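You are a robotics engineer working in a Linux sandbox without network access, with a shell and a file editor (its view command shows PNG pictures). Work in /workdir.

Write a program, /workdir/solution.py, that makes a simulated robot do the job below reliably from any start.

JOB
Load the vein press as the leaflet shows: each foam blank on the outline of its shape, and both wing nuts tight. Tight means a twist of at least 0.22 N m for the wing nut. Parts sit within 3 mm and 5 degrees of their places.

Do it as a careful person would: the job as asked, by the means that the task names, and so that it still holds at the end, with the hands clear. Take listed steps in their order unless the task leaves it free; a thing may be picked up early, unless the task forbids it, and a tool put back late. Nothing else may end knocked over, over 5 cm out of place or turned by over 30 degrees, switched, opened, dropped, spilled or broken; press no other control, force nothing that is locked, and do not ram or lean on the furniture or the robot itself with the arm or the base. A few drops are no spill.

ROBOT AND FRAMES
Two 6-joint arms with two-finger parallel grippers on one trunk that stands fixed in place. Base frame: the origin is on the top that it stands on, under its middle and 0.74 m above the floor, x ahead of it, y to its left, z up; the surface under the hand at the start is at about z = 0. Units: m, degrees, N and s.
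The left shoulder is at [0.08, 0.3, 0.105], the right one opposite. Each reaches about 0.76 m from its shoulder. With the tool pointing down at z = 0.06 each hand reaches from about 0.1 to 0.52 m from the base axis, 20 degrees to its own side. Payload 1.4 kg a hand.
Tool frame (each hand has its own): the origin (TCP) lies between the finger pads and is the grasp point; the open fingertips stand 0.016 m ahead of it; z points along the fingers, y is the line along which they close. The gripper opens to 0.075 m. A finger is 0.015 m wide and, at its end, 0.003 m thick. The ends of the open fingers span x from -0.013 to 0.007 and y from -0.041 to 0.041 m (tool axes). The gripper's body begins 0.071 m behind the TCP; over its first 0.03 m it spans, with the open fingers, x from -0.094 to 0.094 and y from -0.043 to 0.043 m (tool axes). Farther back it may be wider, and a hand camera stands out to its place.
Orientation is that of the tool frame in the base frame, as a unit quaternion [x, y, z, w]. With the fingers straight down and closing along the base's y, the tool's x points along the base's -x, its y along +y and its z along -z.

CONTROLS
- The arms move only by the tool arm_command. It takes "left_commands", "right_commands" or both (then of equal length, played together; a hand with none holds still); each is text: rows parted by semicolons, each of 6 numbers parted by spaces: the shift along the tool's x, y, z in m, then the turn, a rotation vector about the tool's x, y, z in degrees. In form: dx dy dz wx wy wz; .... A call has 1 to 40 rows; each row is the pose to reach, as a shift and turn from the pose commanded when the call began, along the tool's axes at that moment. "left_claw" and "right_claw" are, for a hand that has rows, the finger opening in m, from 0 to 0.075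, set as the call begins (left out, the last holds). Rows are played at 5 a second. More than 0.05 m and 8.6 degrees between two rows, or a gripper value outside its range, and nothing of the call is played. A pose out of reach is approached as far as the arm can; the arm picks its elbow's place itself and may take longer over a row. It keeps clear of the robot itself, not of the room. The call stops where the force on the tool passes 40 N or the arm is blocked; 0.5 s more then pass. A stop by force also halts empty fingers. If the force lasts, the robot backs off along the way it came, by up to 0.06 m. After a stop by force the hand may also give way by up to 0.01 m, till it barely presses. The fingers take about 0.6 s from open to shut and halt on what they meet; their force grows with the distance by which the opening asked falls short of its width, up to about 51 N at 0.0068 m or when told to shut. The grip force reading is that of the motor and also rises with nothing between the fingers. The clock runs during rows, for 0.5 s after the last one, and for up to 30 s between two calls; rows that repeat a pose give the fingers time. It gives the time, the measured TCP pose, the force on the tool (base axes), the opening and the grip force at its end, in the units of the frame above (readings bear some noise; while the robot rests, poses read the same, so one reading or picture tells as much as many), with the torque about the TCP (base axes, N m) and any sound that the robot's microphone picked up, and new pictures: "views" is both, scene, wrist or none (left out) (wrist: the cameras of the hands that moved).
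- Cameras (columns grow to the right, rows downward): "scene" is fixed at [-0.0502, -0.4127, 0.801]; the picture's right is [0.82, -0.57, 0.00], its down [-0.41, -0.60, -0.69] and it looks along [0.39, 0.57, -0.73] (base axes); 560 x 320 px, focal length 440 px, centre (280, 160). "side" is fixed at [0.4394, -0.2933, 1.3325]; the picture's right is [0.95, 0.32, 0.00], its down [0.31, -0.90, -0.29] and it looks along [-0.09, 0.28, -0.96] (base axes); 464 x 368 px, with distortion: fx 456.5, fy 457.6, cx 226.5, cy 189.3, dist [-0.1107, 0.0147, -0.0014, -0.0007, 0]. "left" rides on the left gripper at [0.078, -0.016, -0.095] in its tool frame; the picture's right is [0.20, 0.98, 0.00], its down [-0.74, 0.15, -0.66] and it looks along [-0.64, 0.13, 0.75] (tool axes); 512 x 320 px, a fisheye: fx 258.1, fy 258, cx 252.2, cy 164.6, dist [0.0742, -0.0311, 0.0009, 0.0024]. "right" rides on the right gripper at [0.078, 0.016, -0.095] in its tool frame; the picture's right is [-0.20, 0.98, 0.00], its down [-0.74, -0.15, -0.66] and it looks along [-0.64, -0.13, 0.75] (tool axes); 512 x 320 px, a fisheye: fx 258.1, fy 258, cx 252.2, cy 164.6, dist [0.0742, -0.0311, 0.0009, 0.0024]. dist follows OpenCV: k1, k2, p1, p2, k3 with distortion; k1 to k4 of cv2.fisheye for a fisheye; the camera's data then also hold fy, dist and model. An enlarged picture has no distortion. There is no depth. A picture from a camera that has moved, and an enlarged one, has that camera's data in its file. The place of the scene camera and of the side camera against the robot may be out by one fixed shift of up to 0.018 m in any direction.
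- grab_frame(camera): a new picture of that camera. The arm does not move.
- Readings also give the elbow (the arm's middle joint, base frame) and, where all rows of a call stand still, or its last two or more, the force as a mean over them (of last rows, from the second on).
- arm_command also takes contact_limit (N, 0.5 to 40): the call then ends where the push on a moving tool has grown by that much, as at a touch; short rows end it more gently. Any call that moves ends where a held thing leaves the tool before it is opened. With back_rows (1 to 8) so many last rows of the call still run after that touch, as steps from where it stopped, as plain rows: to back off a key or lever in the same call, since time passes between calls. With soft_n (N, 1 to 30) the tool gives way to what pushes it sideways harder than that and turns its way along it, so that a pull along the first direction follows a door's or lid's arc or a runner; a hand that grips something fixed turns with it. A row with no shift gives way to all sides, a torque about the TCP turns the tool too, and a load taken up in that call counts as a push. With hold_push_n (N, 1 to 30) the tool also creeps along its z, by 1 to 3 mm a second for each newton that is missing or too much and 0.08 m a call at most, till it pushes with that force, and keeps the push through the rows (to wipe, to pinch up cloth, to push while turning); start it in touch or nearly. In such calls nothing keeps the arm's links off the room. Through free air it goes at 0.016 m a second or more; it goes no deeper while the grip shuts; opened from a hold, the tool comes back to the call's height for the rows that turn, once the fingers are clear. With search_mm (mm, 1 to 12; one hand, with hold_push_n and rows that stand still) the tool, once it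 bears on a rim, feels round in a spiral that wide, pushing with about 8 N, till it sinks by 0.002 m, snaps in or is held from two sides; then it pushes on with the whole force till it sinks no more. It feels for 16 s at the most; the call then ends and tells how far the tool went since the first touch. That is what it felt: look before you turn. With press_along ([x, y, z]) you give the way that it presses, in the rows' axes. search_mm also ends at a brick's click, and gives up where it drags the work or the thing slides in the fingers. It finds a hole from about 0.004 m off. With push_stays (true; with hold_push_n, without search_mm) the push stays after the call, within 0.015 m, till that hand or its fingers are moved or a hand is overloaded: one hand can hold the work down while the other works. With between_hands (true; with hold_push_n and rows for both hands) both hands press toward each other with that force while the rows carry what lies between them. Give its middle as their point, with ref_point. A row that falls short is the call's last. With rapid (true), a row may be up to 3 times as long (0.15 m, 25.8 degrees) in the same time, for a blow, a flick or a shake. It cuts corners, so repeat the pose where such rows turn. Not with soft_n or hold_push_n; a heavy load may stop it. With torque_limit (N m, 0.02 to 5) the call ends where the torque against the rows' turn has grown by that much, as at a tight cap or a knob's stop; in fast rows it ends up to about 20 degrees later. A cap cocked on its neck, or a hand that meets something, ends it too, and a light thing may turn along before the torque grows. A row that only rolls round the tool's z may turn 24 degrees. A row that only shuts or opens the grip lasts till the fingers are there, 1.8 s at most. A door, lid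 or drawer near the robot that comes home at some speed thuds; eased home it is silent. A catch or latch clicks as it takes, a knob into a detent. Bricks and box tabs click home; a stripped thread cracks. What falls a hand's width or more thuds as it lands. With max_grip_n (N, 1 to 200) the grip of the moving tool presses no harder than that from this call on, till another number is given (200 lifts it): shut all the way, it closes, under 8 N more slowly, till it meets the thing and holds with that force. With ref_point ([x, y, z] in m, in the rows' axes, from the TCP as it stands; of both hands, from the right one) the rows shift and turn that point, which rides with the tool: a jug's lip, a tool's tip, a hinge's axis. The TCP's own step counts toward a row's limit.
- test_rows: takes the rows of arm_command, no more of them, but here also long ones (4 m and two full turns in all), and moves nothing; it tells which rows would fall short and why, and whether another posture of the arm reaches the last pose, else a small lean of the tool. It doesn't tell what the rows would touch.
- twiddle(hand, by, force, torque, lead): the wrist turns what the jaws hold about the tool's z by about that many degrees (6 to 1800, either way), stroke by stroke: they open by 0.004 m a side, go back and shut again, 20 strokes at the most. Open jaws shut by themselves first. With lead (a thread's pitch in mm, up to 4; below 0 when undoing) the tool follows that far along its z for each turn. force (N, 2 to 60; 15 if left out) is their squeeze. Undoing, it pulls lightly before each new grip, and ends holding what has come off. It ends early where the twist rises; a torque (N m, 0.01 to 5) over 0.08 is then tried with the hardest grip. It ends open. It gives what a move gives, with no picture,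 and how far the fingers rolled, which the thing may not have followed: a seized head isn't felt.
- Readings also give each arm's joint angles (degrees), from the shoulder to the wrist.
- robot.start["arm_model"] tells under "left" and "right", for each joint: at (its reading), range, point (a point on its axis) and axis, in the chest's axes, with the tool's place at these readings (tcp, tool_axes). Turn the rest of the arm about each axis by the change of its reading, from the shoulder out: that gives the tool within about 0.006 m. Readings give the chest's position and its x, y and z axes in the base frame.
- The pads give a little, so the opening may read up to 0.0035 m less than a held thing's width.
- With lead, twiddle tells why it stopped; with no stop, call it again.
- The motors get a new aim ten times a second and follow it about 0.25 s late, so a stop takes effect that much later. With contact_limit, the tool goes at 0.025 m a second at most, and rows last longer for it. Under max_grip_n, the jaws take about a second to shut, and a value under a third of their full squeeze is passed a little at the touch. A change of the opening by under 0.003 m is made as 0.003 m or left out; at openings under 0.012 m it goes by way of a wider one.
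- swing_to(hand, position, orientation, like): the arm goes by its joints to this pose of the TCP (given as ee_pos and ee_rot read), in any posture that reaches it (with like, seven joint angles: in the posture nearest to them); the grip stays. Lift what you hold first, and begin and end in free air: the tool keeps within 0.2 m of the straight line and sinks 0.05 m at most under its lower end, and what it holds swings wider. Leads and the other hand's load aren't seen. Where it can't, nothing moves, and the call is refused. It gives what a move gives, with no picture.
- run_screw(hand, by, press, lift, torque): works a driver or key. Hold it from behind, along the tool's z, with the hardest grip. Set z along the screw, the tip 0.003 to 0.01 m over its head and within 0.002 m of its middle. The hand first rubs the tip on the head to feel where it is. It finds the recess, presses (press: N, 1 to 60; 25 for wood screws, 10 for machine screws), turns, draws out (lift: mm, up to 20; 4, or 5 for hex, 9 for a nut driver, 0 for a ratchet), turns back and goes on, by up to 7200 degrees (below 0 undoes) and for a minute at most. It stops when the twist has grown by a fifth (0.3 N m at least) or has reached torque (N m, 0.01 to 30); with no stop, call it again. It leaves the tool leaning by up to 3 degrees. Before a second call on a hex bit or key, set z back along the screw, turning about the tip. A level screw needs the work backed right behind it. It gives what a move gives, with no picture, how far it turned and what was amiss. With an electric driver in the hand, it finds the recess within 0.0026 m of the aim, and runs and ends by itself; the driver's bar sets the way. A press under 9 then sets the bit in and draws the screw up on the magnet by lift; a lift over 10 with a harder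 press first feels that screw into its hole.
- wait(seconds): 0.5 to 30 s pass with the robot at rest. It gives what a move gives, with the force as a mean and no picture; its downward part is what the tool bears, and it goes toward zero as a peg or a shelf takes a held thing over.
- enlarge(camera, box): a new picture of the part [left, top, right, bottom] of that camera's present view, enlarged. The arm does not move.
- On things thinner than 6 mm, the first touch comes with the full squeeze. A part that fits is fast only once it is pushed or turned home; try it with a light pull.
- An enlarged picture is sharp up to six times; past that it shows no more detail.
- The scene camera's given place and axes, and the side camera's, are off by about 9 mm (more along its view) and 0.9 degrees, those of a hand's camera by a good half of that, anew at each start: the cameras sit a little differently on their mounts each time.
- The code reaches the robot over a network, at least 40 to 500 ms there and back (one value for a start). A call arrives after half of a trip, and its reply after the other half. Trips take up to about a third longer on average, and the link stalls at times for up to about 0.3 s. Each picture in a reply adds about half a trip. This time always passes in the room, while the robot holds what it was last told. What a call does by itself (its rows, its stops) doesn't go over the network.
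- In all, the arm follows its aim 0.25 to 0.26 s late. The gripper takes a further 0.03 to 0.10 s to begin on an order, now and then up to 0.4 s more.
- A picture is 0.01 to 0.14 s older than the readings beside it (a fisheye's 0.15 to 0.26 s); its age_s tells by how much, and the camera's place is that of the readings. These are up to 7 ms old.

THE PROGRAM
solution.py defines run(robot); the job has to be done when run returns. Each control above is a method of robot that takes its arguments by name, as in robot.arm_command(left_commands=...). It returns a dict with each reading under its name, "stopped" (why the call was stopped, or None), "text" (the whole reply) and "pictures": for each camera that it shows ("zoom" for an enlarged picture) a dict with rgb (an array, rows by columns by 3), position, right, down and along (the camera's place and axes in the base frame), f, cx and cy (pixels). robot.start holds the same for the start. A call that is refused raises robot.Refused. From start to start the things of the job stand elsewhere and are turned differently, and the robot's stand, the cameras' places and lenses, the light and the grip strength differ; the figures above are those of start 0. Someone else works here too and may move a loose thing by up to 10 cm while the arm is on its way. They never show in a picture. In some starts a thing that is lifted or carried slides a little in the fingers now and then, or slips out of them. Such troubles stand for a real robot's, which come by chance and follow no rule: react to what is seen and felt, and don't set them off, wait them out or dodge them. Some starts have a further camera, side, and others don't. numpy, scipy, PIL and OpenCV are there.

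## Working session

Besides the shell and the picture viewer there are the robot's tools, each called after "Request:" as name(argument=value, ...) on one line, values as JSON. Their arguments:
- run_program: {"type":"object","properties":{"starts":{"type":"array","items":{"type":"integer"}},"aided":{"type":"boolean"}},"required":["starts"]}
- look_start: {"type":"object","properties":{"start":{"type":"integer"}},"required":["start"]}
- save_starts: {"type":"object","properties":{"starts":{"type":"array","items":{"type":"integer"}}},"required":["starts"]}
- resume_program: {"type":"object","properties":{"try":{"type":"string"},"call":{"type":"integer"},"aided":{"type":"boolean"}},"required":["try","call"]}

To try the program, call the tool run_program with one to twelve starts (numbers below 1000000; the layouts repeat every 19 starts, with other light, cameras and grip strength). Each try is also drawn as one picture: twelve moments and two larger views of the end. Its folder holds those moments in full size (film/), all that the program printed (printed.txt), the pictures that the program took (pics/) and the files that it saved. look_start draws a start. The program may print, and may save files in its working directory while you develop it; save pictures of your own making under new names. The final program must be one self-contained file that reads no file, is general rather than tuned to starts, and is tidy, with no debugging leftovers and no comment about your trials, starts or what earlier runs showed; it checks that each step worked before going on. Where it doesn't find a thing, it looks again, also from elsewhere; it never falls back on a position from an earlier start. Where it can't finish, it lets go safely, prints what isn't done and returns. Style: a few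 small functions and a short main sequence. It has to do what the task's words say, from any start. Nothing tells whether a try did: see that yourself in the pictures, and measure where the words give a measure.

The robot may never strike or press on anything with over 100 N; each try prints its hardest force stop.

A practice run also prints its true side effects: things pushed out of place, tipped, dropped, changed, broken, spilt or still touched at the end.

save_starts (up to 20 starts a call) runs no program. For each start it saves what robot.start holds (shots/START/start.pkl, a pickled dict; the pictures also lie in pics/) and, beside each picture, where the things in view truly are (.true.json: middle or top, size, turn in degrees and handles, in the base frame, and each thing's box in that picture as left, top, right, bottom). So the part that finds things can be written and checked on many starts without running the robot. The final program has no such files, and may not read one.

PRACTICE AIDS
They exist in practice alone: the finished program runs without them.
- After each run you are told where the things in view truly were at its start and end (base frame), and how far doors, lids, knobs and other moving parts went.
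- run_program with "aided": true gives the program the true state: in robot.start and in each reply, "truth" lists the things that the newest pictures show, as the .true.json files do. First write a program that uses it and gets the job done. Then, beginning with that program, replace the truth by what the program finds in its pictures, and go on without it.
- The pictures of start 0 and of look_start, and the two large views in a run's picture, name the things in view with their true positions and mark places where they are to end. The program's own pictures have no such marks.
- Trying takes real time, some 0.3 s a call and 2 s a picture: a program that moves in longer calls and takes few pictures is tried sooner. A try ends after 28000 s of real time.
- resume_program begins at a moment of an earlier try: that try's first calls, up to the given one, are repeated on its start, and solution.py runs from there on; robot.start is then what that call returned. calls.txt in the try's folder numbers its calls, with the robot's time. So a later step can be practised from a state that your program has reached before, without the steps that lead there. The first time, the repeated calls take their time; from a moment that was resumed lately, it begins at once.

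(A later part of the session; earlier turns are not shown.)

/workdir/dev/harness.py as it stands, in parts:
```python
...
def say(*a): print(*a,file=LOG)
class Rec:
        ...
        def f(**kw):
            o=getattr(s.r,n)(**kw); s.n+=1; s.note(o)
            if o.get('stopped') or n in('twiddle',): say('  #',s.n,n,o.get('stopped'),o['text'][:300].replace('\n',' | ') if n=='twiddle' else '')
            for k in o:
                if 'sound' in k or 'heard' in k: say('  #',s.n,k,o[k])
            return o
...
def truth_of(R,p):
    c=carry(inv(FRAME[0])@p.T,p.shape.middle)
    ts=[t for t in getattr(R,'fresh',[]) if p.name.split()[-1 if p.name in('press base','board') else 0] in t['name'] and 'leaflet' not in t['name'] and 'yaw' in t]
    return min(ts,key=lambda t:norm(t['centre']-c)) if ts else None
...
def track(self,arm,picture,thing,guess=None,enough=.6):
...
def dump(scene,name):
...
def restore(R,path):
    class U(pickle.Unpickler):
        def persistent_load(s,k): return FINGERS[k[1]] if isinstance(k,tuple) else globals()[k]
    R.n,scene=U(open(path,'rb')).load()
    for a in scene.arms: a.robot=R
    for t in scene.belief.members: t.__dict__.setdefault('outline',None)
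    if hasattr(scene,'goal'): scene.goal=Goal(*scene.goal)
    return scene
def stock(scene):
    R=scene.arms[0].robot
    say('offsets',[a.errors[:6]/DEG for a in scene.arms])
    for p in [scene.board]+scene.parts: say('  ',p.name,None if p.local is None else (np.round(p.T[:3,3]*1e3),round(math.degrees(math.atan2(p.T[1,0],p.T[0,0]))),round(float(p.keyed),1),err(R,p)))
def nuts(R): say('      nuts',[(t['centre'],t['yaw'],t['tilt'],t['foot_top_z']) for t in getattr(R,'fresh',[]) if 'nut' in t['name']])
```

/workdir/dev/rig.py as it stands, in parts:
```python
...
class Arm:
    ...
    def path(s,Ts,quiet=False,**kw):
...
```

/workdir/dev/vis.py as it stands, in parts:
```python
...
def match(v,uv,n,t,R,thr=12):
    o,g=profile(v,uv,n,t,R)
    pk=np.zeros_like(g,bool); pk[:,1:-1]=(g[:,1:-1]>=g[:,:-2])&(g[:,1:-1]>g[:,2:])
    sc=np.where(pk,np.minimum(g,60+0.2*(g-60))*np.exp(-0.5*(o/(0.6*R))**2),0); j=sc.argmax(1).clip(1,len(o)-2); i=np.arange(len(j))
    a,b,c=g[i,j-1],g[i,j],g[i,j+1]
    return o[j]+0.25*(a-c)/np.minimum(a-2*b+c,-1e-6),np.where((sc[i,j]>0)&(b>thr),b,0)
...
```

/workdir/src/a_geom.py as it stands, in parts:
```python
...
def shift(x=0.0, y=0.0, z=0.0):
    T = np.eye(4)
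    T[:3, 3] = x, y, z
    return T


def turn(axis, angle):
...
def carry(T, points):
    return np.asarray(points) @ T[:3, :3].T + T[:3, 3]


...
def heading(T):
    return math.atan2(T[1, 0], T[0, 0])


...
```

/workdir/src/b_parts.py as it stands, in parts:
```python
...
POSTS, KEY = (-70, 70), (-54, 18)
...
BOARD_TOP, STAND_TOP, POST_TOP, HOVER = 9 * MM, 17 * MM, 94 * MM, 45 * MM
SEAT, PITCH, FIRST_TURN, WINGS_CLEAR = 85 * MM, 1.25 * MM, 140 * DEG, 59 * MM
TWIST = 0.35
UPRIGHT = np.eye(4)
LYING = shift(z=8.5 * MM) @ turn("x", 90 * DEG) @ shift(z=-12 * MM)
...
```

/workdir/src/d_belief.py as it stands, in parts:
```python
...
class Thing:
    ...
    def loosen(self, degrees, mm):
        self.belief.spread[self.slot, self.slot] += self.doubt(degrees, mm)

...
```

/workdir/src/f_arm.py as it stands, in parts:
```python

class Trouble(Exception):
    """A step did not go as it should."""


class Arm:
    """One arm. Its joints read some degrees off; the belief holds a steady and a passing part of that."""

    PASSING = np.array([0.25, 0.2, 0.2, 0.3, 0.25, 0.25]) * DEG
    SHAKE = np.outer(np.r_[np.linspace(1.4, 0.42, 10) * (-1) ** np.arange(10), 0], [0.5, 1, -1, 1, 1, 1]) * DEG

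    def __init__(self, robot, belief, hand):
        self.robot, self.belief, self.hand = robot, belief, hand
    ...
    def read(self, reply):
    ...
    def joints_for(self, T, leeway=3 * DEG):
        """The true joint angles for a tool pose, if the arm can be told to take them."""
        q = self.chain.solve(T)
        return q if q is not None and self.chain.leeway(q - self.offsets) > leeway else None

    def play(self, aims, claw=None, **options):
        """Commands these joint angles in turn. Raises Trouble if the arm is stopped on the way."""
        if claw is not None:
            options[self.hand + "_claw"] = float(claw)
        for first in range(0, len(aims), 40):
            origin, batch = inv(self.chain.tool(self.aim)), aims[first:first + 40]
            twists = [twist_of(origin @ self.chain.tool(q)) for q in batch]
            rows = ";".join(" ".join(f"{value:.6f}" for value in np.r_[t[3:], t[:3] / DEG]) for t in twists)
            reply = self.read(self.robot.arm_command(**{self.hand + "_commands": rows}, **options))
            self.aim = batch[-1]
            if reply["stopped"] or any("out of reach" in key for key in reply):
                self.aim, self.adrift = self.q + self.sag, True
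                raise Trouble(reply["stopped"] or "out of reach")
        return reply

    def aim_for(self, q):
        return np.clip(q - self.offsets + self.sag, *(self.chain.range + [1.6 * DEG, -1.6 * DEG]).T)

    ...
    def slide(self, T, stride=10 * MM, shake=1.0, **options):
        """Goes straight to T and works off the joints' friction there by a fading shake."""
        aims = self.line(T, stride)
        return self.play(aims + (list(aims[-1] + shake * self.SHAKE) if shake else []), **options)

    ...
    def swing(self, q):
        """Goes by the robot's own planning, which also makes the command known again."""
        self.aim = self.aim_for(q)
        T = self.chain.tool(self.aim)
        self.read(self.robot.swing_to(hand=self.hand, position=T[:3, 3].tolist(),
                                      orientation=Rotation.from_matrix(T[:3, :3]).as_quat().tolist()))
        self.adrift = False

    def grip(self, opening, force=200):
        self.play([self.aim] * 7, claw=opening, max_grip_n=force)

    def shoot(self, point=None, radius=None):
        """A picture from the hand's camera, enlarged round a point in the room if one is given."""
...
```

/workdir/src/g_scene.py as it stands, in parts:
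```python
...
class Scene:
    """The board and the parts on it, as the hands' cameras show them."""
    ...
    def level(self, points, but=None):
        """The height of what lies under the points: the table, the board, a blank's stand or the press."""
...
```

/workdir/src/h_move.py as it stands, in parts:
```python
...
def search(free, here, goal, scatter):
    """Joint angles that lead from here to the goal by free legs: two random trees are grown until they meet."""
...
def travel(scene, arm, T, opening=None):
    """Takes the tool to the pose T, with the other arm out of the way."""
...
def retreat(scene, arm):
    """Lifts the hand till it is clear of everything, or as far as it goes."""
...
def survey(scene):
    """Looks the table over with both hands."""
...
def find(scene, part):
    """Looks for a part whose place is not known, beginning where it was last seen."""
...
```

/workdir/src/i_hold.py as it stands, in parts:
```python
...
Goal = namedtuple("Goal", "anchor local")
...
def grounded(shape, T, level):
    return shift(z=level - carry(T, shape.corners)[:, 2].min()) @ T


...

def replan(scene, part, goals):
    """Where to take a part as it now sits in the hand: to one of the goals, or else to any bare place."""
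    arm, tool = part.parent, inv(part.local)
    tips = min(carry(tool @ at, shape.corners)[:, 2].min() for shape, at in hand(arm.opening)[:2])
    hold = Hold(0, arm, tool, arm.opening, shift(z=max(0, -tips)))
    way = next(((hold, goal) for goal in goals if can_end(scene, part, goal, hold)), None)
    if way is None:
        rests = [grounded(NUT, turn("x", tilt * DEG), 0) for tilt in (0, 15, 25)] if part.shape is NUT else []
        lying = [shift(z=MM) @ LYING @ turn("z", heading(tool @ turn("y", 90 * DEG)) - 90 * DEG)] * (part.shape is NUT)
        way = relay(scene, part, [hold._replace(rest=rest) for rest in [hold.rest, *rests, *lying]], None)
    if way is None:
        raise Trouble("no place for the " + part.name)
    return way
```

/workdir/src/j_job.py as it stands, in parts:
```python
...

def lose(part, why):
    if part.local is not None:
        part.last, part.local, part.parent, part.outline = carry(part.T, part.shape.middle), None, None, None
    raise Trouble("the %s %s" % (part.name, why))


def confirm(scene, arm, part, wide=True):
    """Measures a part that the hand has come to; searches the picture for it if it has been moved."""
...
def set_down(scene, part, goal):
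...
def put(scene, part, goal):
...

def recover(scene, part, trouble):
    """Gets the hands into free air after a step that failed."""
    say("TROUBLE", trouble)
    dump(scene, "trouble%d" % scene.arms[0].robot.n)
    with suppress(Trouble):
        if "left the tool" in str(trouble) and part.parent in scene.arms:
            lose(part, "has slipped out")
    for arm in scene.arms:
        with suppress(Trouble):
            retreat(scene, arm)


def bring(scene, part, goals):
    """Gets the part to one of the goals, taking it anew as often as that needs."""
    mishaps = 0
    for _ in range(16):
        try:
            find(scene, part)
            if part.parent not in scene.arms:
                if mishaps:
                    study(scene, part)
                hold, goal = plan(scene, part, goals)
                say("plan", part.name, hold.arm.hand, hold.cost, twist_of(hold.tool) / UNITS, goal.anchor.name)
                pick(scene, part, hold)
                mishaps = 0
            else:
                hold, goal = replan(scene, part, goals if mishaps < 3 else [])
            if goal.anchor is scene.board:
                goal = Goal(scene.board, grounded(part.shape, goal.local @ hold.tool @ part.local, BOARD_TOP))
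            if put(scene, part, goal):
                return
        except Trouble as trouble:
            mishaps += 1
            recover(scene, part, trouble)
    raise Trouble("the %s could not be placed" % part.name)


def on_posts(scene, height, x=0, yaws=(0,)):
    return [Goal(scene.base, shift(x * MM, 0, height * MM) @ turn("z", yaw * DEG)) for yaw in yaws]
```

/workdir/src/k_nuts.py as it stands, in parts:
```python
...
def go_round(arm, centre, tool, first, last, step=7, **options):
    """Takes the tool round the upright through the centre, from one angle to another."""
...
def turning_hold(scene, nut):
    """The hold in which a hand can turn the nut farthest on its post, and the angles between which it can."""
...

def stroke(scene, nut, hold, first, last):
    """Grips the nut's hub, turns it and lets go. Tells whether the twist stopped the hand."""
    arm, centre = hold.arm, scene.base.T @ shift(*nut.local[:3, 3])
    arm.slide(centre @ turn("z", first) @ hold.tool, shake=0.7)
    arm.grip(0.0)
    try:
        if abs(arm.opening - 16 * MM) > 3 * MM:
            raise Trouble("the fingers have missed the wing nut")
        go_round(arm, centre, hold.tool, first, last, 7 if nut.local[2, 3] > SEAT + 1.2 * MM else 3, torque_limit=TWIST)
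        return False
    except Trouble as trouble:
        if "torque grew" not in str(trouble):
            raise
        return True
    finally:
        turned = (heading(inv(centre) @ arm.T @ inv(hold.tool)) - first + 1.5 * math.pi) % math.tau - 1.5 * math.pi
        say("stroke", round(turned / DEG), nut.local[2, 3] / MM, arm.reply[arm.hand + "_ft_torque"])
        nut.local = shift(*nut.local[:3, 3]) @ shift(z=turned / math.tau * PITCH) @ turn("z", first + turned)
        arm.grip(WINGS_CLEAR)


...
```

```bash
cd /workdir
python3 - <<'EOF'
def sub(f,a,b):
    s=open(f).read(); assert s.count(a)==1,(f,a,s.count(a)); open(f,'w').write(s.replace(a,b))
s=open('src/k_nuts.py').read()
s=s[:s.index('def stroke(')]+'''def twist(arm):
    return arm.reply[arm.hand + "_ft_torque"][2]


def wind(arm, centre, tool, first, last, brisk):
    """Turns the gripped nut: briskly while it runs free, then by steps too small to raise the twist much over TWIST."""
    turned = lambda: (heading(inv(centre) @ arm.T @ inv(tool)) - first + 1.5 * math.pi) % math.tau - 1.5 * math.pi
    with suppress(Stiff):
        if brisk:
            go_round(arm, centre, tool, first, last, torque_limit=SNUG)
            return turned()
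    angle = first + turned()
    while angle > last and twist(arm) < TWIST:
        step = min(4 * DEG, (TWIST + 0.15 - twist(arm)) / WRIST_STIFFNESS)
        go_round(arm, centre, tool, angle, angle - step)
        angle -= step
    return turned()


def stroke(scene, nut, hold, first, last):
    """Grips the nut's hub, turns it and lets go. Tells whether it was tight."""
    arm, place = hold.arm, shift(*nut.local[:3, 3])
    arm.slide(scene.base.T @ place @ turn("z", first) @ hold.tool, shake=0.7)
    arm.grip(0.0)
    try:
        if abs(arm.opening - 16 * MM) > 3 * MM:
            raise Trouble("the fingers have missed the wing nut")
        turned = wind(arm, scene.base.T @ place, hold.tool, first, last, place[2, 3] > SEAT + 0.5 * MM)
        nut.local = place @ shift(z=turned / math.tau * PITCH) @ turn("z", first + turned)
        say("stroke", round(turned / DEG), nut.local[2, 3] / MM, arm.reply[arm.hand + "_ft_torque"])
        return twist(arm) >= TWIST
    finally:
        arm.grip(WINGS_CLEAR)


def screw(scene, nut, down_to):
    """Turns the nut by half turns till it is down to that height, or tight on its washer."""
    hold, low, high = turning_hold(scene, nut)
    arm, angle = hold.arm, high - (high - heading(nut.local)) % math.pi
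    tool = scene.base.T @ shift(*nut.local[:3, 3]) @ turn("z", angle) @ hold.tool
    rise = next(z for z in (0.04, 0.03, 0.02, 0.01, 0) if z == 0 or arm.joints_for(shift(z=z) @ tool) is not None)
    travel(scene, arm, shift(z=rise) @ tool, WINGS_CLEAR)
    for count in range(24):
        left = (nut.local[2, 3] - down_to) / PITCH * math.tau
        if left < 20 * DEG:
            return
        if count % 2 == 0 or nut.local[2, 3] < SEAT + 0.5 * MM:
            sight_nut(scene, arm, nut, count == 0)
        first = high - (high - heading(nut.local)) % math.pi
        go_round(arm, scene.base.T @ shift(*nut.local[:3, 3]), hold.tool, angle, first)
        angle = max(low, first - left, first - math.pi)
        if stroke(scene, nut, hold, first, angle):
            if nut.local[2, 3] < SEAT + 1.5 * MM:
                return
            raise Trouble("the wing nut is stuck above its washer")
    raise Trouble("the wing nut does not get tight")


def sight_nut(scene, arm, nut, wide):
    """Measures the press and how the nut stands on it; the fingers may have slid round its hub."""
    scene.base.loosen((0, 0, 0.2), (0.3, 0.3, 0))
    confirm(scene, arm, scene.base, wide)
    picture = arm.shoot(carry(nut.T, nut.shape.middle), 0.032)
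    guesses = [inv(arm.camera.T) @ nut.T @ turn("z", yaw * DEG) for yaw in (0, 20, 40, -20, 70, 110, 140)]
    _, seen = max((scene.fit(arm, picture, nut, guess, (1, 1, 6), 1) for guess in guesses), key=lambda fit: fit[0])
    nut.loosen((0, 0, 25), (0.1, 0.1, 0.3))
    if (scene.track(arm, picture, nut, seen) or 0) <= 0.6:
        raise Trouble("the wing nut does not show on its post")
'''
s=s.replace('''    with suppress(Trouble):
        go_round(arm, shift(z=-4 * MM) @ centre, tool, 0, -FIRST_TURN, torque_limit=TWIST)''','''    with suppress(Stiff):
        go_round(arm, shift(z=-4 * MM) @ centre, tool, 0, -FIRST_TURN, torque_limit=1.5 * SNUG)''')
open('src/k_nuts.py','w').write(s)
sub('src/b_parts.py','TWIST = 0.35\n','SNUG, TWIST, WRIST_STIFFNESS = 0.2, 0.5, 0.14 / DEG\n')
sub('src/e_chain.py' if 'class Trouble' in open('src/e_chain.py').read() else 'src/f_arm.py','''    """A step did not go as it should."""
''','''    """A step did not go as it should."""


class Stiff(Trouble):
    """A turn was stopped by its twist."""


class Slipped(Trouble):
    """What was held has left the fingers."""
''')
sub('src/f_arm.py','''            reply = self.read(self.robot.arm_command(**{self.hand + "_commands": rows}, **options))
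''','''            reply = self.tell(self.robot.arm_command, **{self.hand + "_commands": rows}, **options)
''')
sub('src/f_arm.py','''                raise Trouble(reply["stopped"] or "out of reach")
''','''                why = reply["stopped"] or "out of reach"
                raise (Stiff if "torque grew" in why else Slipped if "left the tool" in why else Trouble)(why)
''')
sub('src/f_arm.py','''    def play(self, aims''','''    def tell(self, control, **arguments):
        try:
            return self.read(control(**arguments))
        except self.robot.Refused as why:
            raise Trouble(why) from None

    def play(self, aims''')
sub('src/f_arm.py','''        self.aim = self.aim_for(q)
        T = self.chain.tool(self.aim)
        self.read(self.robot.swing_to(hand=self.hand, position=T[:3, 3].tolist(),
                                      orientation=Rotation.from_matrix(T[:3, :3]).as_quat().tolist()))
        self.adrift = False
''','''        T = self.chain.tool(self.aim_for(q))
        aim = self.aim_for(q)
        self.tell(self.robot.swing_to, hand=self.hand, position=T[:3, 3].tolist(),
                  orientation=Rotation.from_matrix(T[:3, :3]).as_quat().tolist())
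        self.aim, self.adrift = aim, False
''')
sub('src/f_arm.py','''        T = self.chain.tool(self.aim_for(q))
        aim = self.aim_for(q)
''','''        aim = self.aim_for(q)
        T = self.chain.tool(aim)
''')
sub('src/j_job.py','''        if "left the tool" in str(trouble) and part.parent in scene.arms:''','''        if isinstance(trouble, Slipped) and part.parent in scene.arms:''')
s=open('src/j_job.py').read()
s=s[:s.index('\n\ndef on_posts')]
open('src/j_job.py','w').write(s)
open('src/l_main.py','w').write('''

# ---------------------------------------------------------------- the job

def on_posts(scene, height, xs=(0,), yaws=(0,)):
    return [Goal(scene.base, shift(x * MM, 0, height * MM) @ turn("z", yaw * DEG)) for x in xs for yaw in yaws]


def free_posts(scene, kind):
    return [x for x in POSTS if not any(part.parent is scene.base and part.local[0, 3] * x > 0 for part in kind)]


def insist(scene, step, *arguments):
    """Does a step, beginning it anew if it fails."""
    for retries in (4, 3, 2, 1, 0):
        try:
            return step(scene, *arguments)
        except Trouble as trouble:
            recover(scene, trouble)
            if not retries:
                raise


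def find_all(scene):
    if scene.base.local is None:
        survey(scene)
    find(scene, scene.base)
    for part in scene.parts:
        with suppress(Trouble):
            find(scene, part)


def stack(scene):
    bring(scene, scene.teal, on_posts(scene, 14))
    bring(scene, scene.leaf, [Goal(scene.teal, shift(z=14 * MM))])
    bring(scene, scene.cream, on_posts(scene, 31))
    bring(scene, scene.petal, [Goal(scene.cream, shift(z=14 * MM))])
    bring(scene, scene.blue, on_posts(scene, 48))
    bring(scene, scene.bar, on_posts(scene, 62, yaws=(0, 180)))
    for washer in scene.washers:
        bring(scene, washer, on_posts(scene, 76, free_posts(scene, scene.washers), range(0, 360, 20)))


def clamp(scene):
    """Runs both nuts down before either is tightened, so that the bar stays level."""
    for nut in scene.nuts:
        bring(scene, nut, on_posts(scene, 92.3, free_posts(scene, scene.nuts), range(0, 360, 10)))
        insist(scene, screw, nut, SEAT + 0.5 * MM)
        dump(scene, "down%d" % scene.nuts.index(nut))
    for nut in (scene.nuts[1], *scene.nuts):
        insist(scene, screw, nut, 0)


def leave(scene):
    """Puts down what a hand still holds, and takes both hands away."""
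    for part in scene.parts:
        with suppress(Trouble):
            if part.parent in scene.arms:
                insist(scene, put_aside, part)
    for arm in scene.arms:
        with suppress(Trouble):
            retreat(scene, arm)
            insist(scene, park, arm)


def run(robot):
    scene = Scene(robot)
    try:
        insist(scene, find_all)
        stock(scene)
        dump(scene, "survey")
        stack(scene)
        clamp(scene)
        print("The press is loaded and both wing nuts are tight.")
    except Trouble as trouble:
        missing = [part.name for part in scene.parts[1:] if part.parent is not scene.base]
        print("Not done: %s. The wing nuts are not tight. Not on the press: %s." % (trouble, ", ".join(missing) or "nothing"))
    leave(scene)
''')
sub('src/j_job.py','''def recover(scene, part, trouble):''','''def put_aside(scene, part):
    set_down(scene, part, replan(scene, part, []))


def recover(scene, trouble):''')
sub('src/j_job.py','''    with suppress(Trouble):
        if isinstance(trouble, Slipped) and part.parent in scene.arms:
            lose(part, "has slipped out")
''','''    for part in scene.parts if isinstance(trouble, Slipped) else ():
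        if part.parent in scene.arms:
            mislay(part)
''')
sub('src/j_job.py','''def lose(part, why):
    if part.local is not None:
        part.last, part.local, part.parent, part.outline = carry(part.T, part.shape.middle), None, None, None
''','''def mislay(part):
    if part.local is not None:
        part.last, part.local, part.parent, part.outline = carry(part.T, part.shape.middle), None, None, None


def lose(part, why):
    mislay(part)
''')
sub('src/j_job.py','''                mishaps = 0
            else:
                hold, goal = replan(scene, part, goals if mishaps < 3 else [])
            if goal.anchor is scene.board:
                goal = Goal(scene.board, grounded(part.shape, goal.local @ hold.tool @ part.local, BOARD_TOP))
            if put(scene, part, goal):
                return
''','''                mishaps = 0
                goal = as_held(scene, part, hold, goal)
            else:
                goal = replan(scene, part, goals if mishaps < 3 else [])
            if put(scene, part, goal):
                return dump(scene, "%s%d" % (part.name.split()[0], scene.parts.index(part)))
''')
sub('src/j_job.py','recover(scene, part, trouble)','recover(scene, trouble)')
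sub('src/i_hold.py','''        raise Trouble("no place for the " + part.name)
    return way
''','''        raise Trouble("no place for the " + part.name)
    return as_held(scene, part, *way)
''')
sub('src/i_hold.py','''def replan(scene''','''def as_held(scene, part, hold, goal):
    """The goal; on the board, it is made to suit how the part truly sits in the planned hold."""
    if goal.anchor is not scene.board:
        return goal
    return Goal(scene.board, grounded(part.shape, goal.local @ hold.tool @ part.local, BOARD_TOP))


def replan(scene''')
EOF
cat >> dev/harness.py <<'EOF'
main=run
def full(robot):
    R=Rec(robot); t0=time.time()
    try: main(R)
    except Exception: say(traceback.format_exc()); print('CRASH',traceback.format_exc().splitlines()[-1])
    say('END calls',R.n,'t',R.t,'real',round(time.time()-t0))
EOF
cat > solution.py <<'EOF'
import sys; sys.path.insert(0,'/workdir/dev')
from harness import *
def run(robot):
    R=Rec(robot); scene=restore(R,'/workdir/runs/032_start19/B.pkl')
    try:
        B,A=sorted(scene.nuts,key=lambda n:n.local[0,3])
        for n in (B,A,B): insist(scene,screw,n,0); R.grab_frame(camera='left'); nuts(R)
        say(truth_of(R,A))
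        leave(scene)
    except Exception: say(traceback.format_exc())
EOF
```

```text
(no output)
```

Request:
resume_program(try="032_start19", call=700, aided=true)

```text
start 19: the program ran to its end; ended at 1988 s after 166 calls; force stops 0; side effects: none; picture: runs/034_start19/film.png
truly, at the start (base frame, m): press base middle [0.33, 0.1, 0.056], turned -90.0 degrees; teal mould middle [0.355, 0.315, 0.016], turned -90.0 degrees; foam leaf blank middle [0.363, -0.071, 0.019], turned -90.0 degrees; cream mould middle [0.45, 0.315, 0.016], turned -90.0 degrees; foam petal blank middle [0.275, -0.07, 0.019], turned -90.0 degrees; blue mould middle [0.216, 0.399, 0.016], turned 117.0 degrees; clamp bar middle [0.455, 0.1, 0.016], turned -90.0 degrees; thick washer middle [0.418, -0.064, 0.014], turned -152.0 degrees; thick washer middle [0.43, -0.016, 0.014], turned -139.0 degrees; wing nut middle [0.351, -0.188, 0.018], turned 83.0 degrees; wing nut middle [0.192, 0.04, 0.008], turned 115.0 degrees; red plug middle [0.376, -0.409, 0.007], turned -90.0 degrees; red plug middle [0.376, -0.481, 0.007], turned -90.0 degrees; press work board middle [0.35, 0.1, 0.009], turned -90.0 degrees; red lead middle [0.267, -0.445, 0.003]; vein press leaflet middle [0.605, 0.137, 0.133], turned -90.0 degrees
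truly, at the end (base frame, m): press base middle [0.33, 0.1, 0.056], turned -91.0 degrees; teal mould middle [0.33, 0.1, 0.03], turned -90.0 degrees; cream mould middle [0.33, 0.101, 0.047], turned -91.0 degrees; blue mould middle [0.33, 0.1, 0.063], turned -91.0 degrees; clamp bar middle [0.33, 0.101, 0.077], turned -90.0 degrees; thick washer middle [0.328, 0.03, 0.089], turned -165.0 degrees; thick washer middle [0.331, 0.17, 0.088], turned 127.0 degrees; wing nut middle [0.329, 0.03, 0.105], turned 94.0 degrees; wing nut middle [0.331, 0.17, 0.105], turned -55.0 degrees; red lead middle [0.267, -0.445, 0.003]; red plug middle [0.376, -0.409, 0.007], turned -90.0 degrees; red plug middle [0.376, -0.481, 0.007], turned -90.0 degrees; white plug middle [0.376, -0.558, 0.007], turned -90.0 degrees; press work board middle [0.35, 0.1, 0.009], turned -90.0 degrees; vein press leaflet middle [0.605, 0.137, 0.133], turned -90.0 degrees
```

```bash
cd /workdir/runs/034_start19; cut -c1-400 log.txt; cat printed.txt
```

```text
stroke -74 85.15501888326527 [0.02, 0.15, 0.05]
stroke -136 84.99532691160364 [-0.11, 0.26, 0.52]
      nuts [([0.33, 0.03, 0.106], -103.0, 0, [0.094, 0.118]), ([0.331, 0.17, 0.105], -54.0, 0, [0.093, 0.117])]
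stroke -39 85.4873436823215 [-0.08, -0.06, 0.12]
stroke -148 84.92604289224276 [-0.02, -0.02, 0.57]
      nuts [([0.33, 0.03, 0.105], 94.0, 0, [0.093, 0.117])]
stroke -22 85.09949510628742 [0.03, -0.03, 0.52]
      nuts [([0.329, 0.03, 0.105], 94.0, 0, [0.093, 0.117]), ([0.331, 0.17, 0.105], -55.0, 0, [0.093, 0.117])]
{'name': 'wing nut', 'centre': [0.329, 0.03, 0.105], 'size': [0.043, 0.017, 0.024], 'yaw': 94.0, 'tilt': 0, 'foot_top_z': [0.093, 0.117]}
```

```bash
cd /workdir; cat > solution.py <<'EOF'
import sys; sys.path.insert(0,'/workdir/dev')
from harness import full as run
EOF
cat > dev/sum.sh <<'EOF'
#!/bin/bash
# usage: sum.sh RUN  -> condensed logs
for d in /workdir/runs/$1*; do echo "=== $(basename $d) $(tail -n1 $d/printed.txt | cut -c1-200)"; python3 - $d/log.txt <<'PY'
import sys,re
o=[];tb=False;n=0
for l in open(sys.argv[1]):
    l=l.rstrip(); w=l.split()
    m=re.match(r'\s*# ?(\d+)',l) or re.search(r'call (\d+)',l)
    if m: n=int(m.group(1))
    if l.startswith('Traceback'): tb=True
    if l.startswith('END'): o.append('\n'+l); tb=False
    elif tb: o.append('\n'+l[:150])
    elif l.startswith('plan'): o.append(' %s:%s%s'%(w[1],'l' if ' left ' in l else 'r','>' if l.endswith('board') else ''))
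    elif l.startswith('TROUBLE'): o.append('\n  !!(%d) %s\n'%(n,l[8:120]))
    elif l.startswith('placed') and o and o[-1][1:5] in('leaf','peta'): o.append(l[6:])
    elif l.startswith('stroke') and float(l.split(',')[-1][:-1])>=.5: o.append(' tight@%.1f(%s)'%(float(w[2]),w[-1][:-1]))
    elif re.match(r'\s*# \d+',l): o.append(' {%s}'%l.strip()[2:70])
print(''.join(o))
PY
done
EOF
chmod +x dev/sum.sh
```

```text
(no output)
```

Request:
run_program(starts=[20,22,23,25], aided=true)

```text
start 20: the program ran to its end; ended at 2561 s after 981 calls; force stops 0; side effects: press petal is still touched; picture: runs/035_start20/film.png
truly, at the start (base frame, m): press base middle [0.33, 0.1, 0.056], turned -90.0 degrees; teal mould middle [0.355, 0.315, 0.016], turned -90.0 degrees; foam leaf blank middle [0.363, -0.071, 0.019], turned -90.0 degrees; cream mould middle [0.45, 0.315, 0.016], turned -90.0 degrees; foam petal blank middle [0.275, -0.07, 0.019], turned -90.0 degrees; blue mould middle [0.196, 0.202, 0.015], turned 113.0 degrees; clamp bar middle [0.455, 0.1, 0.016], turned -90.0 degrees; thick washer middle [0.462, -0.068, 0.014], turned 139.0 degrees; thick washer middle [0.397, 0.154, 0.014], turned 14.0 degrees; wing nut middle [0.438, -0.212, 0.018], turned -106.0 degrees; wing nut middle [0.209, -0.064, 0.018], turned -64.0 degrees; red plug middle [0.376, -0.409, 0.007], turned -90.0 degrees; red plug middle [0.376, -0.481, 0.007], turned -90.0 degrees; press work board middle [0.35, 0.1, 0.009], turned -90.0 degrees; red lead middle [0.267, -0.445, 0.003]; vein press leaflet middle [0.621, 0.13, 0.133], turned -91.0 degrees
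truly, at the end (base frame, m): press base middle [0.33, 0.1, 0.056], turned -90.0 degrees; teal mould middle [0.33, 0.101, 0.03], turned -90.0 degrees; foam leaf blank middle [0.329, 0.1, 0.039], turned -90.0 degrees; cream mould middle [0.331, 0.1, 0.047], turned -90.0 degrees; foam petal blank middle [0.25, 0.374, 0.187], turned 24.0 degrees; blue mould middle [0.196, 0.202, 0.015], turned 113.0 degrees; clamp bar middle [0.455, 0.1, 0.016], turned -90.0 degrees; thick washer middle [0.462, -0.068, 0.014], turned 139.0 degrees; thick washer middle [0.397, 0.154, 0.014], turned 14.0 degrees; wing nut middle [0.439, -0.21, 0.017], turned -106.0 degrees; wing nut middle [0.208, -0.062, 0.017], turned -64.0 degrees; red lead middle [0.267, -0.445, 0.003]; red plug middle [0.376, -0.409, 0.007], turned -90.0 degrees; red plug middle [0.376, -0.481, 0.007], turned -90.0 degrees; white plug middle [0.376, -0.558, 0.007], turned -90.0 degrees; press work board middle [0.35, 0.1, 0.009], turned -90.0 degrees
Not done: the petal blank could not be placed. The wing nuts are not tight. Not on the press: blue mould, clamp bar, petal blank, washer, washer, wing nut, wing nut.

start 22: the program ran to its end; ended at 2255 s after 774 calls; force stops 0; side effects: press petal is still touched; picture: runs/035_start22/film.png
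truly, at the start (base frame, m): press base middle [0.287, 0.142, 0.056], turned 96.0 degrees; teal mould middle [0.305, 0.365, 0.016], turned -90.0 degrees; foam leaf blank middle [0.313, -0.021, 0.019], turned -90.0 degrees; cream mould middle [0.4, 0.365, 0.016], turned -90.0 degrees; foam petal blank middle [0.225, -0.02, 0.019], turned -90.0 degrees; blue mould middle [0.21, 0.414, 0.016], turned -74.0 degrees; clamp bar middle [0.405, 0.15, 0.016], turned -90.0 degrees; thick washer middle [0.38, -0.027, 0.014], turned -10.0 degrees; thick washer middle [0.364, 0.035, 0.014], turned -16.0 degrees; wing nut middle [0.139, -0.014, 0.008], turned 13.0 degrees; wing nut middle [0.313, -0.132, 0.018], turned 171.0 degrees; red plug middle [0.326, -0.359, 0.007], turned -90.0 degrees; press work board middle [0.3, 0.15, 0.009], turned -90.0 degrees; vein press leaflet middle [0.563, 0.119, 0.133], turned -90.0 degrees; red plug middle [0.326, -0.431, 0.007], turned -90.0 degrees; red lead middle [0.217, -0.395, 0.003]
truly, at the end (base frame, m): press base middle [0.287, 0.142, 0.056], turned 96.0 degrees; teal mould middle [0.288, 0.142, 0.03], turned 96.0 degrees; foam leaf blank middle [0.29, 0.141, 0.039], turned 96.0 degrees; cream mould middle [0.288, 0.142, 0.047], turned 96.0 degrees; foam petal blank middle [0.27, 0.365, 0.182], turned 26.0 degrees; blue mould middle [0.21, 0.414, 0.016], turned -74.0 degrees; clamp bar middle [0.405, 0.15, 0.016], turned -90.0 degrees; thick washer middle [0.38, -0.027, 0.014], turned -10.0 degrees; thick washer middle [0.364, 0.035, 0.014], turned -16.0 degrees; wing nut middle [0.139, -0.014, 0.008], turned 13.0 degrees; wing nut middle [0.311, -0.131, 0.017], turned 171.0 degrees; red lead middle [0.217, -0.395, 0.003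]; red plug middle [0.326, -0.359, 0.007], turned -90.0 degrees; red plug middle [0.326, -0.431, 0.007], turned -90.0 degrees; white plug middle [0.326, -0.508, 0.007], turned -90.0 degrees; press work board middle [0.3, 0.15, 0.009], turned -90.0 degrees
Not done: the petal blank could not be placed. The wing nuts are not tight. Not on the press: blue mould, clamp bar, petal blank, washer, washer, wing nut, wing nut.

start 23: the program ran to its end; ended at 290 s after 186 calls; force stops 0; side effects: none; picture: runs/035_start23/film.png
truly, at the start (base frame, m): press base middle [0.33, 0.2, 0.056], turned -90.0 degrees; teal mould middle [0.355, 0.415, 0.016], turned -90.0 degrees; foam leaf blank middle [0.363, 0.029, 0.019], turned -90.0 degrees; cream mould middle [0.45, 0.415, 0.016], turned -90.0 degrees; foam petal blank middle [0.275, 0.03, 0.019], turned -90.0 degrees; blue mould middle [0.248, 0.447, 0.016], turned 83.0 degrees; clamp bar middle [0.429, 0.217, 0.016], turned -70.0 degrees; thick washer middle [0.475, 0.066, 0.014], turned 60.0 degrees; thick washer middle [0.45, -0.015, 0.014], turned 90.0 degrees; wing nut middle [0.439, -0.091, 0.018], turned -150.0 degrees; wing nut middle [0.207, 0.174, 0.018], turned -135.0 degrees; red plug middle [0.376, -0.309, 0.007], turned -90.0 degrees; red plug middle [0.376, -0.381, 0.007], turned -90.0 degrees; press work board middle [0.35, 0.2, 0.009], turned -90.0 degrees; red lead middle [0.267, -0.345, 0.003]; white plug middle [0.376, -0.458, 0.007], turned -90.0 degrees
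truly, at the end (base frame, m): press base middle [0.33, 0.2, 0.056], turned -90.0 degrees; teal mould middle [0.382, 0.443, 0.016], turned -89.0 degrees; foam leaf blank middle [0.363, 0.029, 0.019], turned -90.0 degrees; cream mould middle [0.45, 0.415, 0.016], turned -90.0 degrees; foam petal blank middle [0.275, 0.03, 0.019], turned -90.0 degrees; blue mould middle [0.248, 0.447, 0.016], turned 83.0 degrees; clamp bar middle [0.429, 0.217, 0.016], turned -70.0 degrees; thick washer middle [0.475, 0.066, 0.014], turned 59.0 degrees; thick washer middle [0.45, -0.015, 0.014], turned 90.0 degrees; wing nut middle [0.437, -0.092, 0.017], turned -150.0 degrees; wing nut middle [0.205, 0.173, 0.017], turned -135.0 degrees; red lead middle [0.267, -0.345, 0.003]; red plug middle [0.376, -0.381, 0.007], turned -90.0 degrees; white plug middle [0.376, -0.458, 0.007], turned -90.0 degrees; red plug middle [0.376, -0.309, 0.007], turned -90.0 degrees; press work board middle [0.35, 0.2, 0.009], turned -90.0 degrees
Not done: the teal mould could not be placed. The wing nuts are not tight. Not on the press: teal mould, blue mould, cream mould, clamp bar, leaf blank, petal blank, washer, washer, wing nut, wing nut.

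start 25: the program ran to its end; ended at 2568 s after 943 calls; force stops 0; side effects: press petal is still touched; picture: runs/035_start25/film.png
truly, at the start (base frame, m): press base middle [0.28, 0.2, 0.056], turned -90.0 degrees; teal mould middle [0.305, 0.415, 0.016], turned -90.0 degrees; foam leaf blank middle [0.313, 0.029, 0.019], turned -90.0 degrees; cream mould middle [0.4, 0.415, 0.016], turned -90.0 degrees; foam petal blank middle [0.225, 0.03, 0.019], turned -90.0 degrees; blue mould middle [0.163, 0.475, 0.016], turned -170.0 degrees; clamp bar middle [0.375, 0.231, 0.016], turned -90.0 degrees; thick washer middle [0.42, 0.26, 0.014], turned 117.0 degrees; thick washer middle [0.424, 0.158, 0.014], turned -61.0 degrees; wing nut middle [0.154, 0.123, 0.018], turned 40.0 degrees; wing nut middle [0.163, 0.189, 0.018], turned 88.0 degrees; red plug middle [0.326, -0.309, 0.007], turned -90.0 degrees; vein press leaflet middle [0.557, 0.226, 0.133], turned -89.0 degrees; press work board middle [0.3, 0.2, 0.009], turned -90.0 degrees; red plug middle [0.326, -0.381, 0.007], turned -90.0 degrees; red lead middle [0.217, -0.345, 0.003]
truly, at the end (base frame, m): press base middle [0.28, 0.2, 0.056], turned -90.0 degrees; teal mould middle [0.279, 0.2, 0.03], turned -90.0 degrees; foam leaf blank middle [0.278, 0.2, 0.039], turned -90.0 degrees; cream mould middle [0.28, 0.201, 0.047], turned -90.0 degrees; foam petal blank middle [0.246, 0.37, 0.179], turned 23.0 degrees; blue mould middle [0.163, 0.475, 0.016], turned -170.0 degrees; clamp bar middle [0.375, 0.231, 0.016], turned -90.0 degrees; thick washer middle [0.42, 0.26, 0.014], turned 117.0 degrees; thick washer middle [0.424, 0.158, 0.014], turned -61.0 degrees;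 wing nut middle [0.136, 0.134, 0.012], turned 86.0 degrees; wing nut middle [0.163, 0.187, 0.017], turned 88.0 degrees; red lead middle [0.217, -0.345, 0.003]; red plug middle [0.326, -0.381, 0.007], turned -90.0 degrees; red plug middle [0.326, -0.309, 0.007], turned -90.0 degrees; white plug middle [0.326, -0.458, 0.007], turned -90.0 degrees; press work board middle [0.3, 0.2, 0.009], turned -90.0 degrees
Not done: the petal blank could not be placed. The wing nuts are not tight. Not on the press: blue mould, clamp bar, petal blank, washer, washer, wing nut, wing nut.
```

```bash
cd /workdir; ls runs | tail -5; dev/sum.sh 035
```

```text
034_start19
035_start20
035_start22
035_start23
035_start25
=== 035_start20 Not done: the petal blank could not be placed. The wing nuts are not tight. Not on the press: blue mould, clamp bar, petal blank, washer, washer, wing nut, wing nut.
 teal:l leaf:l [-0.   0.   0.6  1.9  0.8  0.4] leaf:l [ 0.1 -0.1 -0.2  2.   0.7  0.5] leaf:l [ 0.1 -0.   0.2  0.2  1.1  0.5] cream:l petal:l {242 arm_command stopped in row 2 (left hand): the held thing left th}
  !!(242) stopped in row 2 (left hand): the held thing left the tool; the commanded pose is now the measured one

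  !!(249) the petal blank is not where it was

  !!(249) the petal blank is not to be found

  !!(302) the petal blank is not to be found

  !!(356) the petal blank is not to be found

  !!(410) the petal blank is not to be found

  !!(464) the petal blank is not to be found

  !!(553) the petal blank is not where it was

  !!(553) the petal blank is not to be found

  !!(608) the petal blank is not to be found

  !!(660) the petal blank is not to be found

  !!(714) the petal blank is not to be found

  !!(768) the petal blank is not to be found

  !!(822) the petal blank is not to be found

  !!(874) the petal blank is not to be found

  !!(926) the petal blank is not to be found

END calls 981 t 2561.4 real 1759
=== 035_start22 Not done: the petal blank could not be placed. The wing nuts are not tight. Not on the press: blue mould, clamp bar, petal blank, washer, washer, wing nut, wing nut.
 teal:l leaf:l [-0.   0.  -0.2 -0.9 -2.   0.5] leaf:l [-0.1  0.2 -0.2 -1.  -0.5  0.4] cream:l petal:l {197 arm_command stopped in row 3 (left hand): the held thing left th}
  !!(197) stopped in row 3 (left hand): the held thing left the tool; the commanded pose is now the measured one

  !!(203) the petal blank is not where it was

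  !!(203) the petal blank is not to be found

  !!(244) the petal blank is not to be found

  !!(285) the petal blank is not to be found

  !!(325) the petal blank is not to be found

  !!(365) the petal blank is not to be found

  !!(405) the petal blank is not to be found

  !!(445) the petal blank is not to be found

  !!(489) the petal blank is not to be found

  !!(530) the petal blank is not to be found

  !!(570) the petal blank is not to be found

  !!(610) the petal blank is not to be found

  !!(651) the petal blank is not to be found

  !!(693) the petal blank is not to be found

  !!(733) the petal blank is not to be found

END calls 774 t 2255.0 real 1590
=== 035_start23 Not done: the teal mould could not be placed. The wing nuts are not tight. Not on the press: teal mould, blue mould, cream mould, clamp bar, leaf blank, petal blank, washer, washer, wing nut, wing nut
 teal:l
  !!(33) the teal mould is not where it was

  !!(45) no way to take the teal mould

  !!(55) no way to take the teal mould

  !!(65) no way to take the teal mould

  !!(75) no way to take the teal mould

  !!(85) no way to take the teal mould

  !!(95) no way to take the teal mould

  !!(105) no way to take the teal mould

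  !!(115) no way to take the teal mould

  !!(125) no way to take the teal mould

  !!(135) no way to take the teal mould

  !!(145) no way to take the teal mould

  !!(155) no way to take the teal mould

  !!(165) no way to take the teal mould

  !!(175) no way to take the teal mould

  !!(185) no way to take the teal mould

END calls 186 t 290.0 real 188
=== 035_start25 Not done: the petal blank could not be placed. The wing nuts are not tight. Not on the press: blue mould, clamp bar, petal blank, washer, washer, wing nut, wing nut.
 teal:l
  !!(57) the teal mould does not go down

  !!(72) the teal mould does not go down

  !!(89) the teal mould does not go down
 teal:l leaf:l [ 0.1  0.   0.2 -0.3  0.7  1.2] cream:l petal:l {257 arm_command stopped in row 1 (left hand): the held thing left th}
  !!(257) stopped in row 1 (left hand): the held thing left the tool; the commanded pose is now the measured one

  !!(263) the petal blank is not where it was

  !!(263) the petal blank is not to be found

  !!(311) the petal blank is not to be found

  !!(359) the petal blank is not to be found

  !!(407) the petal blank is not to be found

  !!(456) the petal blank is not to be found

  !!(505) the petal blank is not to be found

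  !!(553) the petal blank is not to be found

  !!(601) the petal blank is not to be found

  !!(650) the petal blank is not to be found

  !!(700) the petal blank is not to be found

  !!(748) the petal blank is not to be found

  !!(796) the petal blank is not to be found

  !!(846) the petal blank is not to be found

  !!(894) the petal blank is not to be found

END calls 943 t 2568.1 real 1861
```

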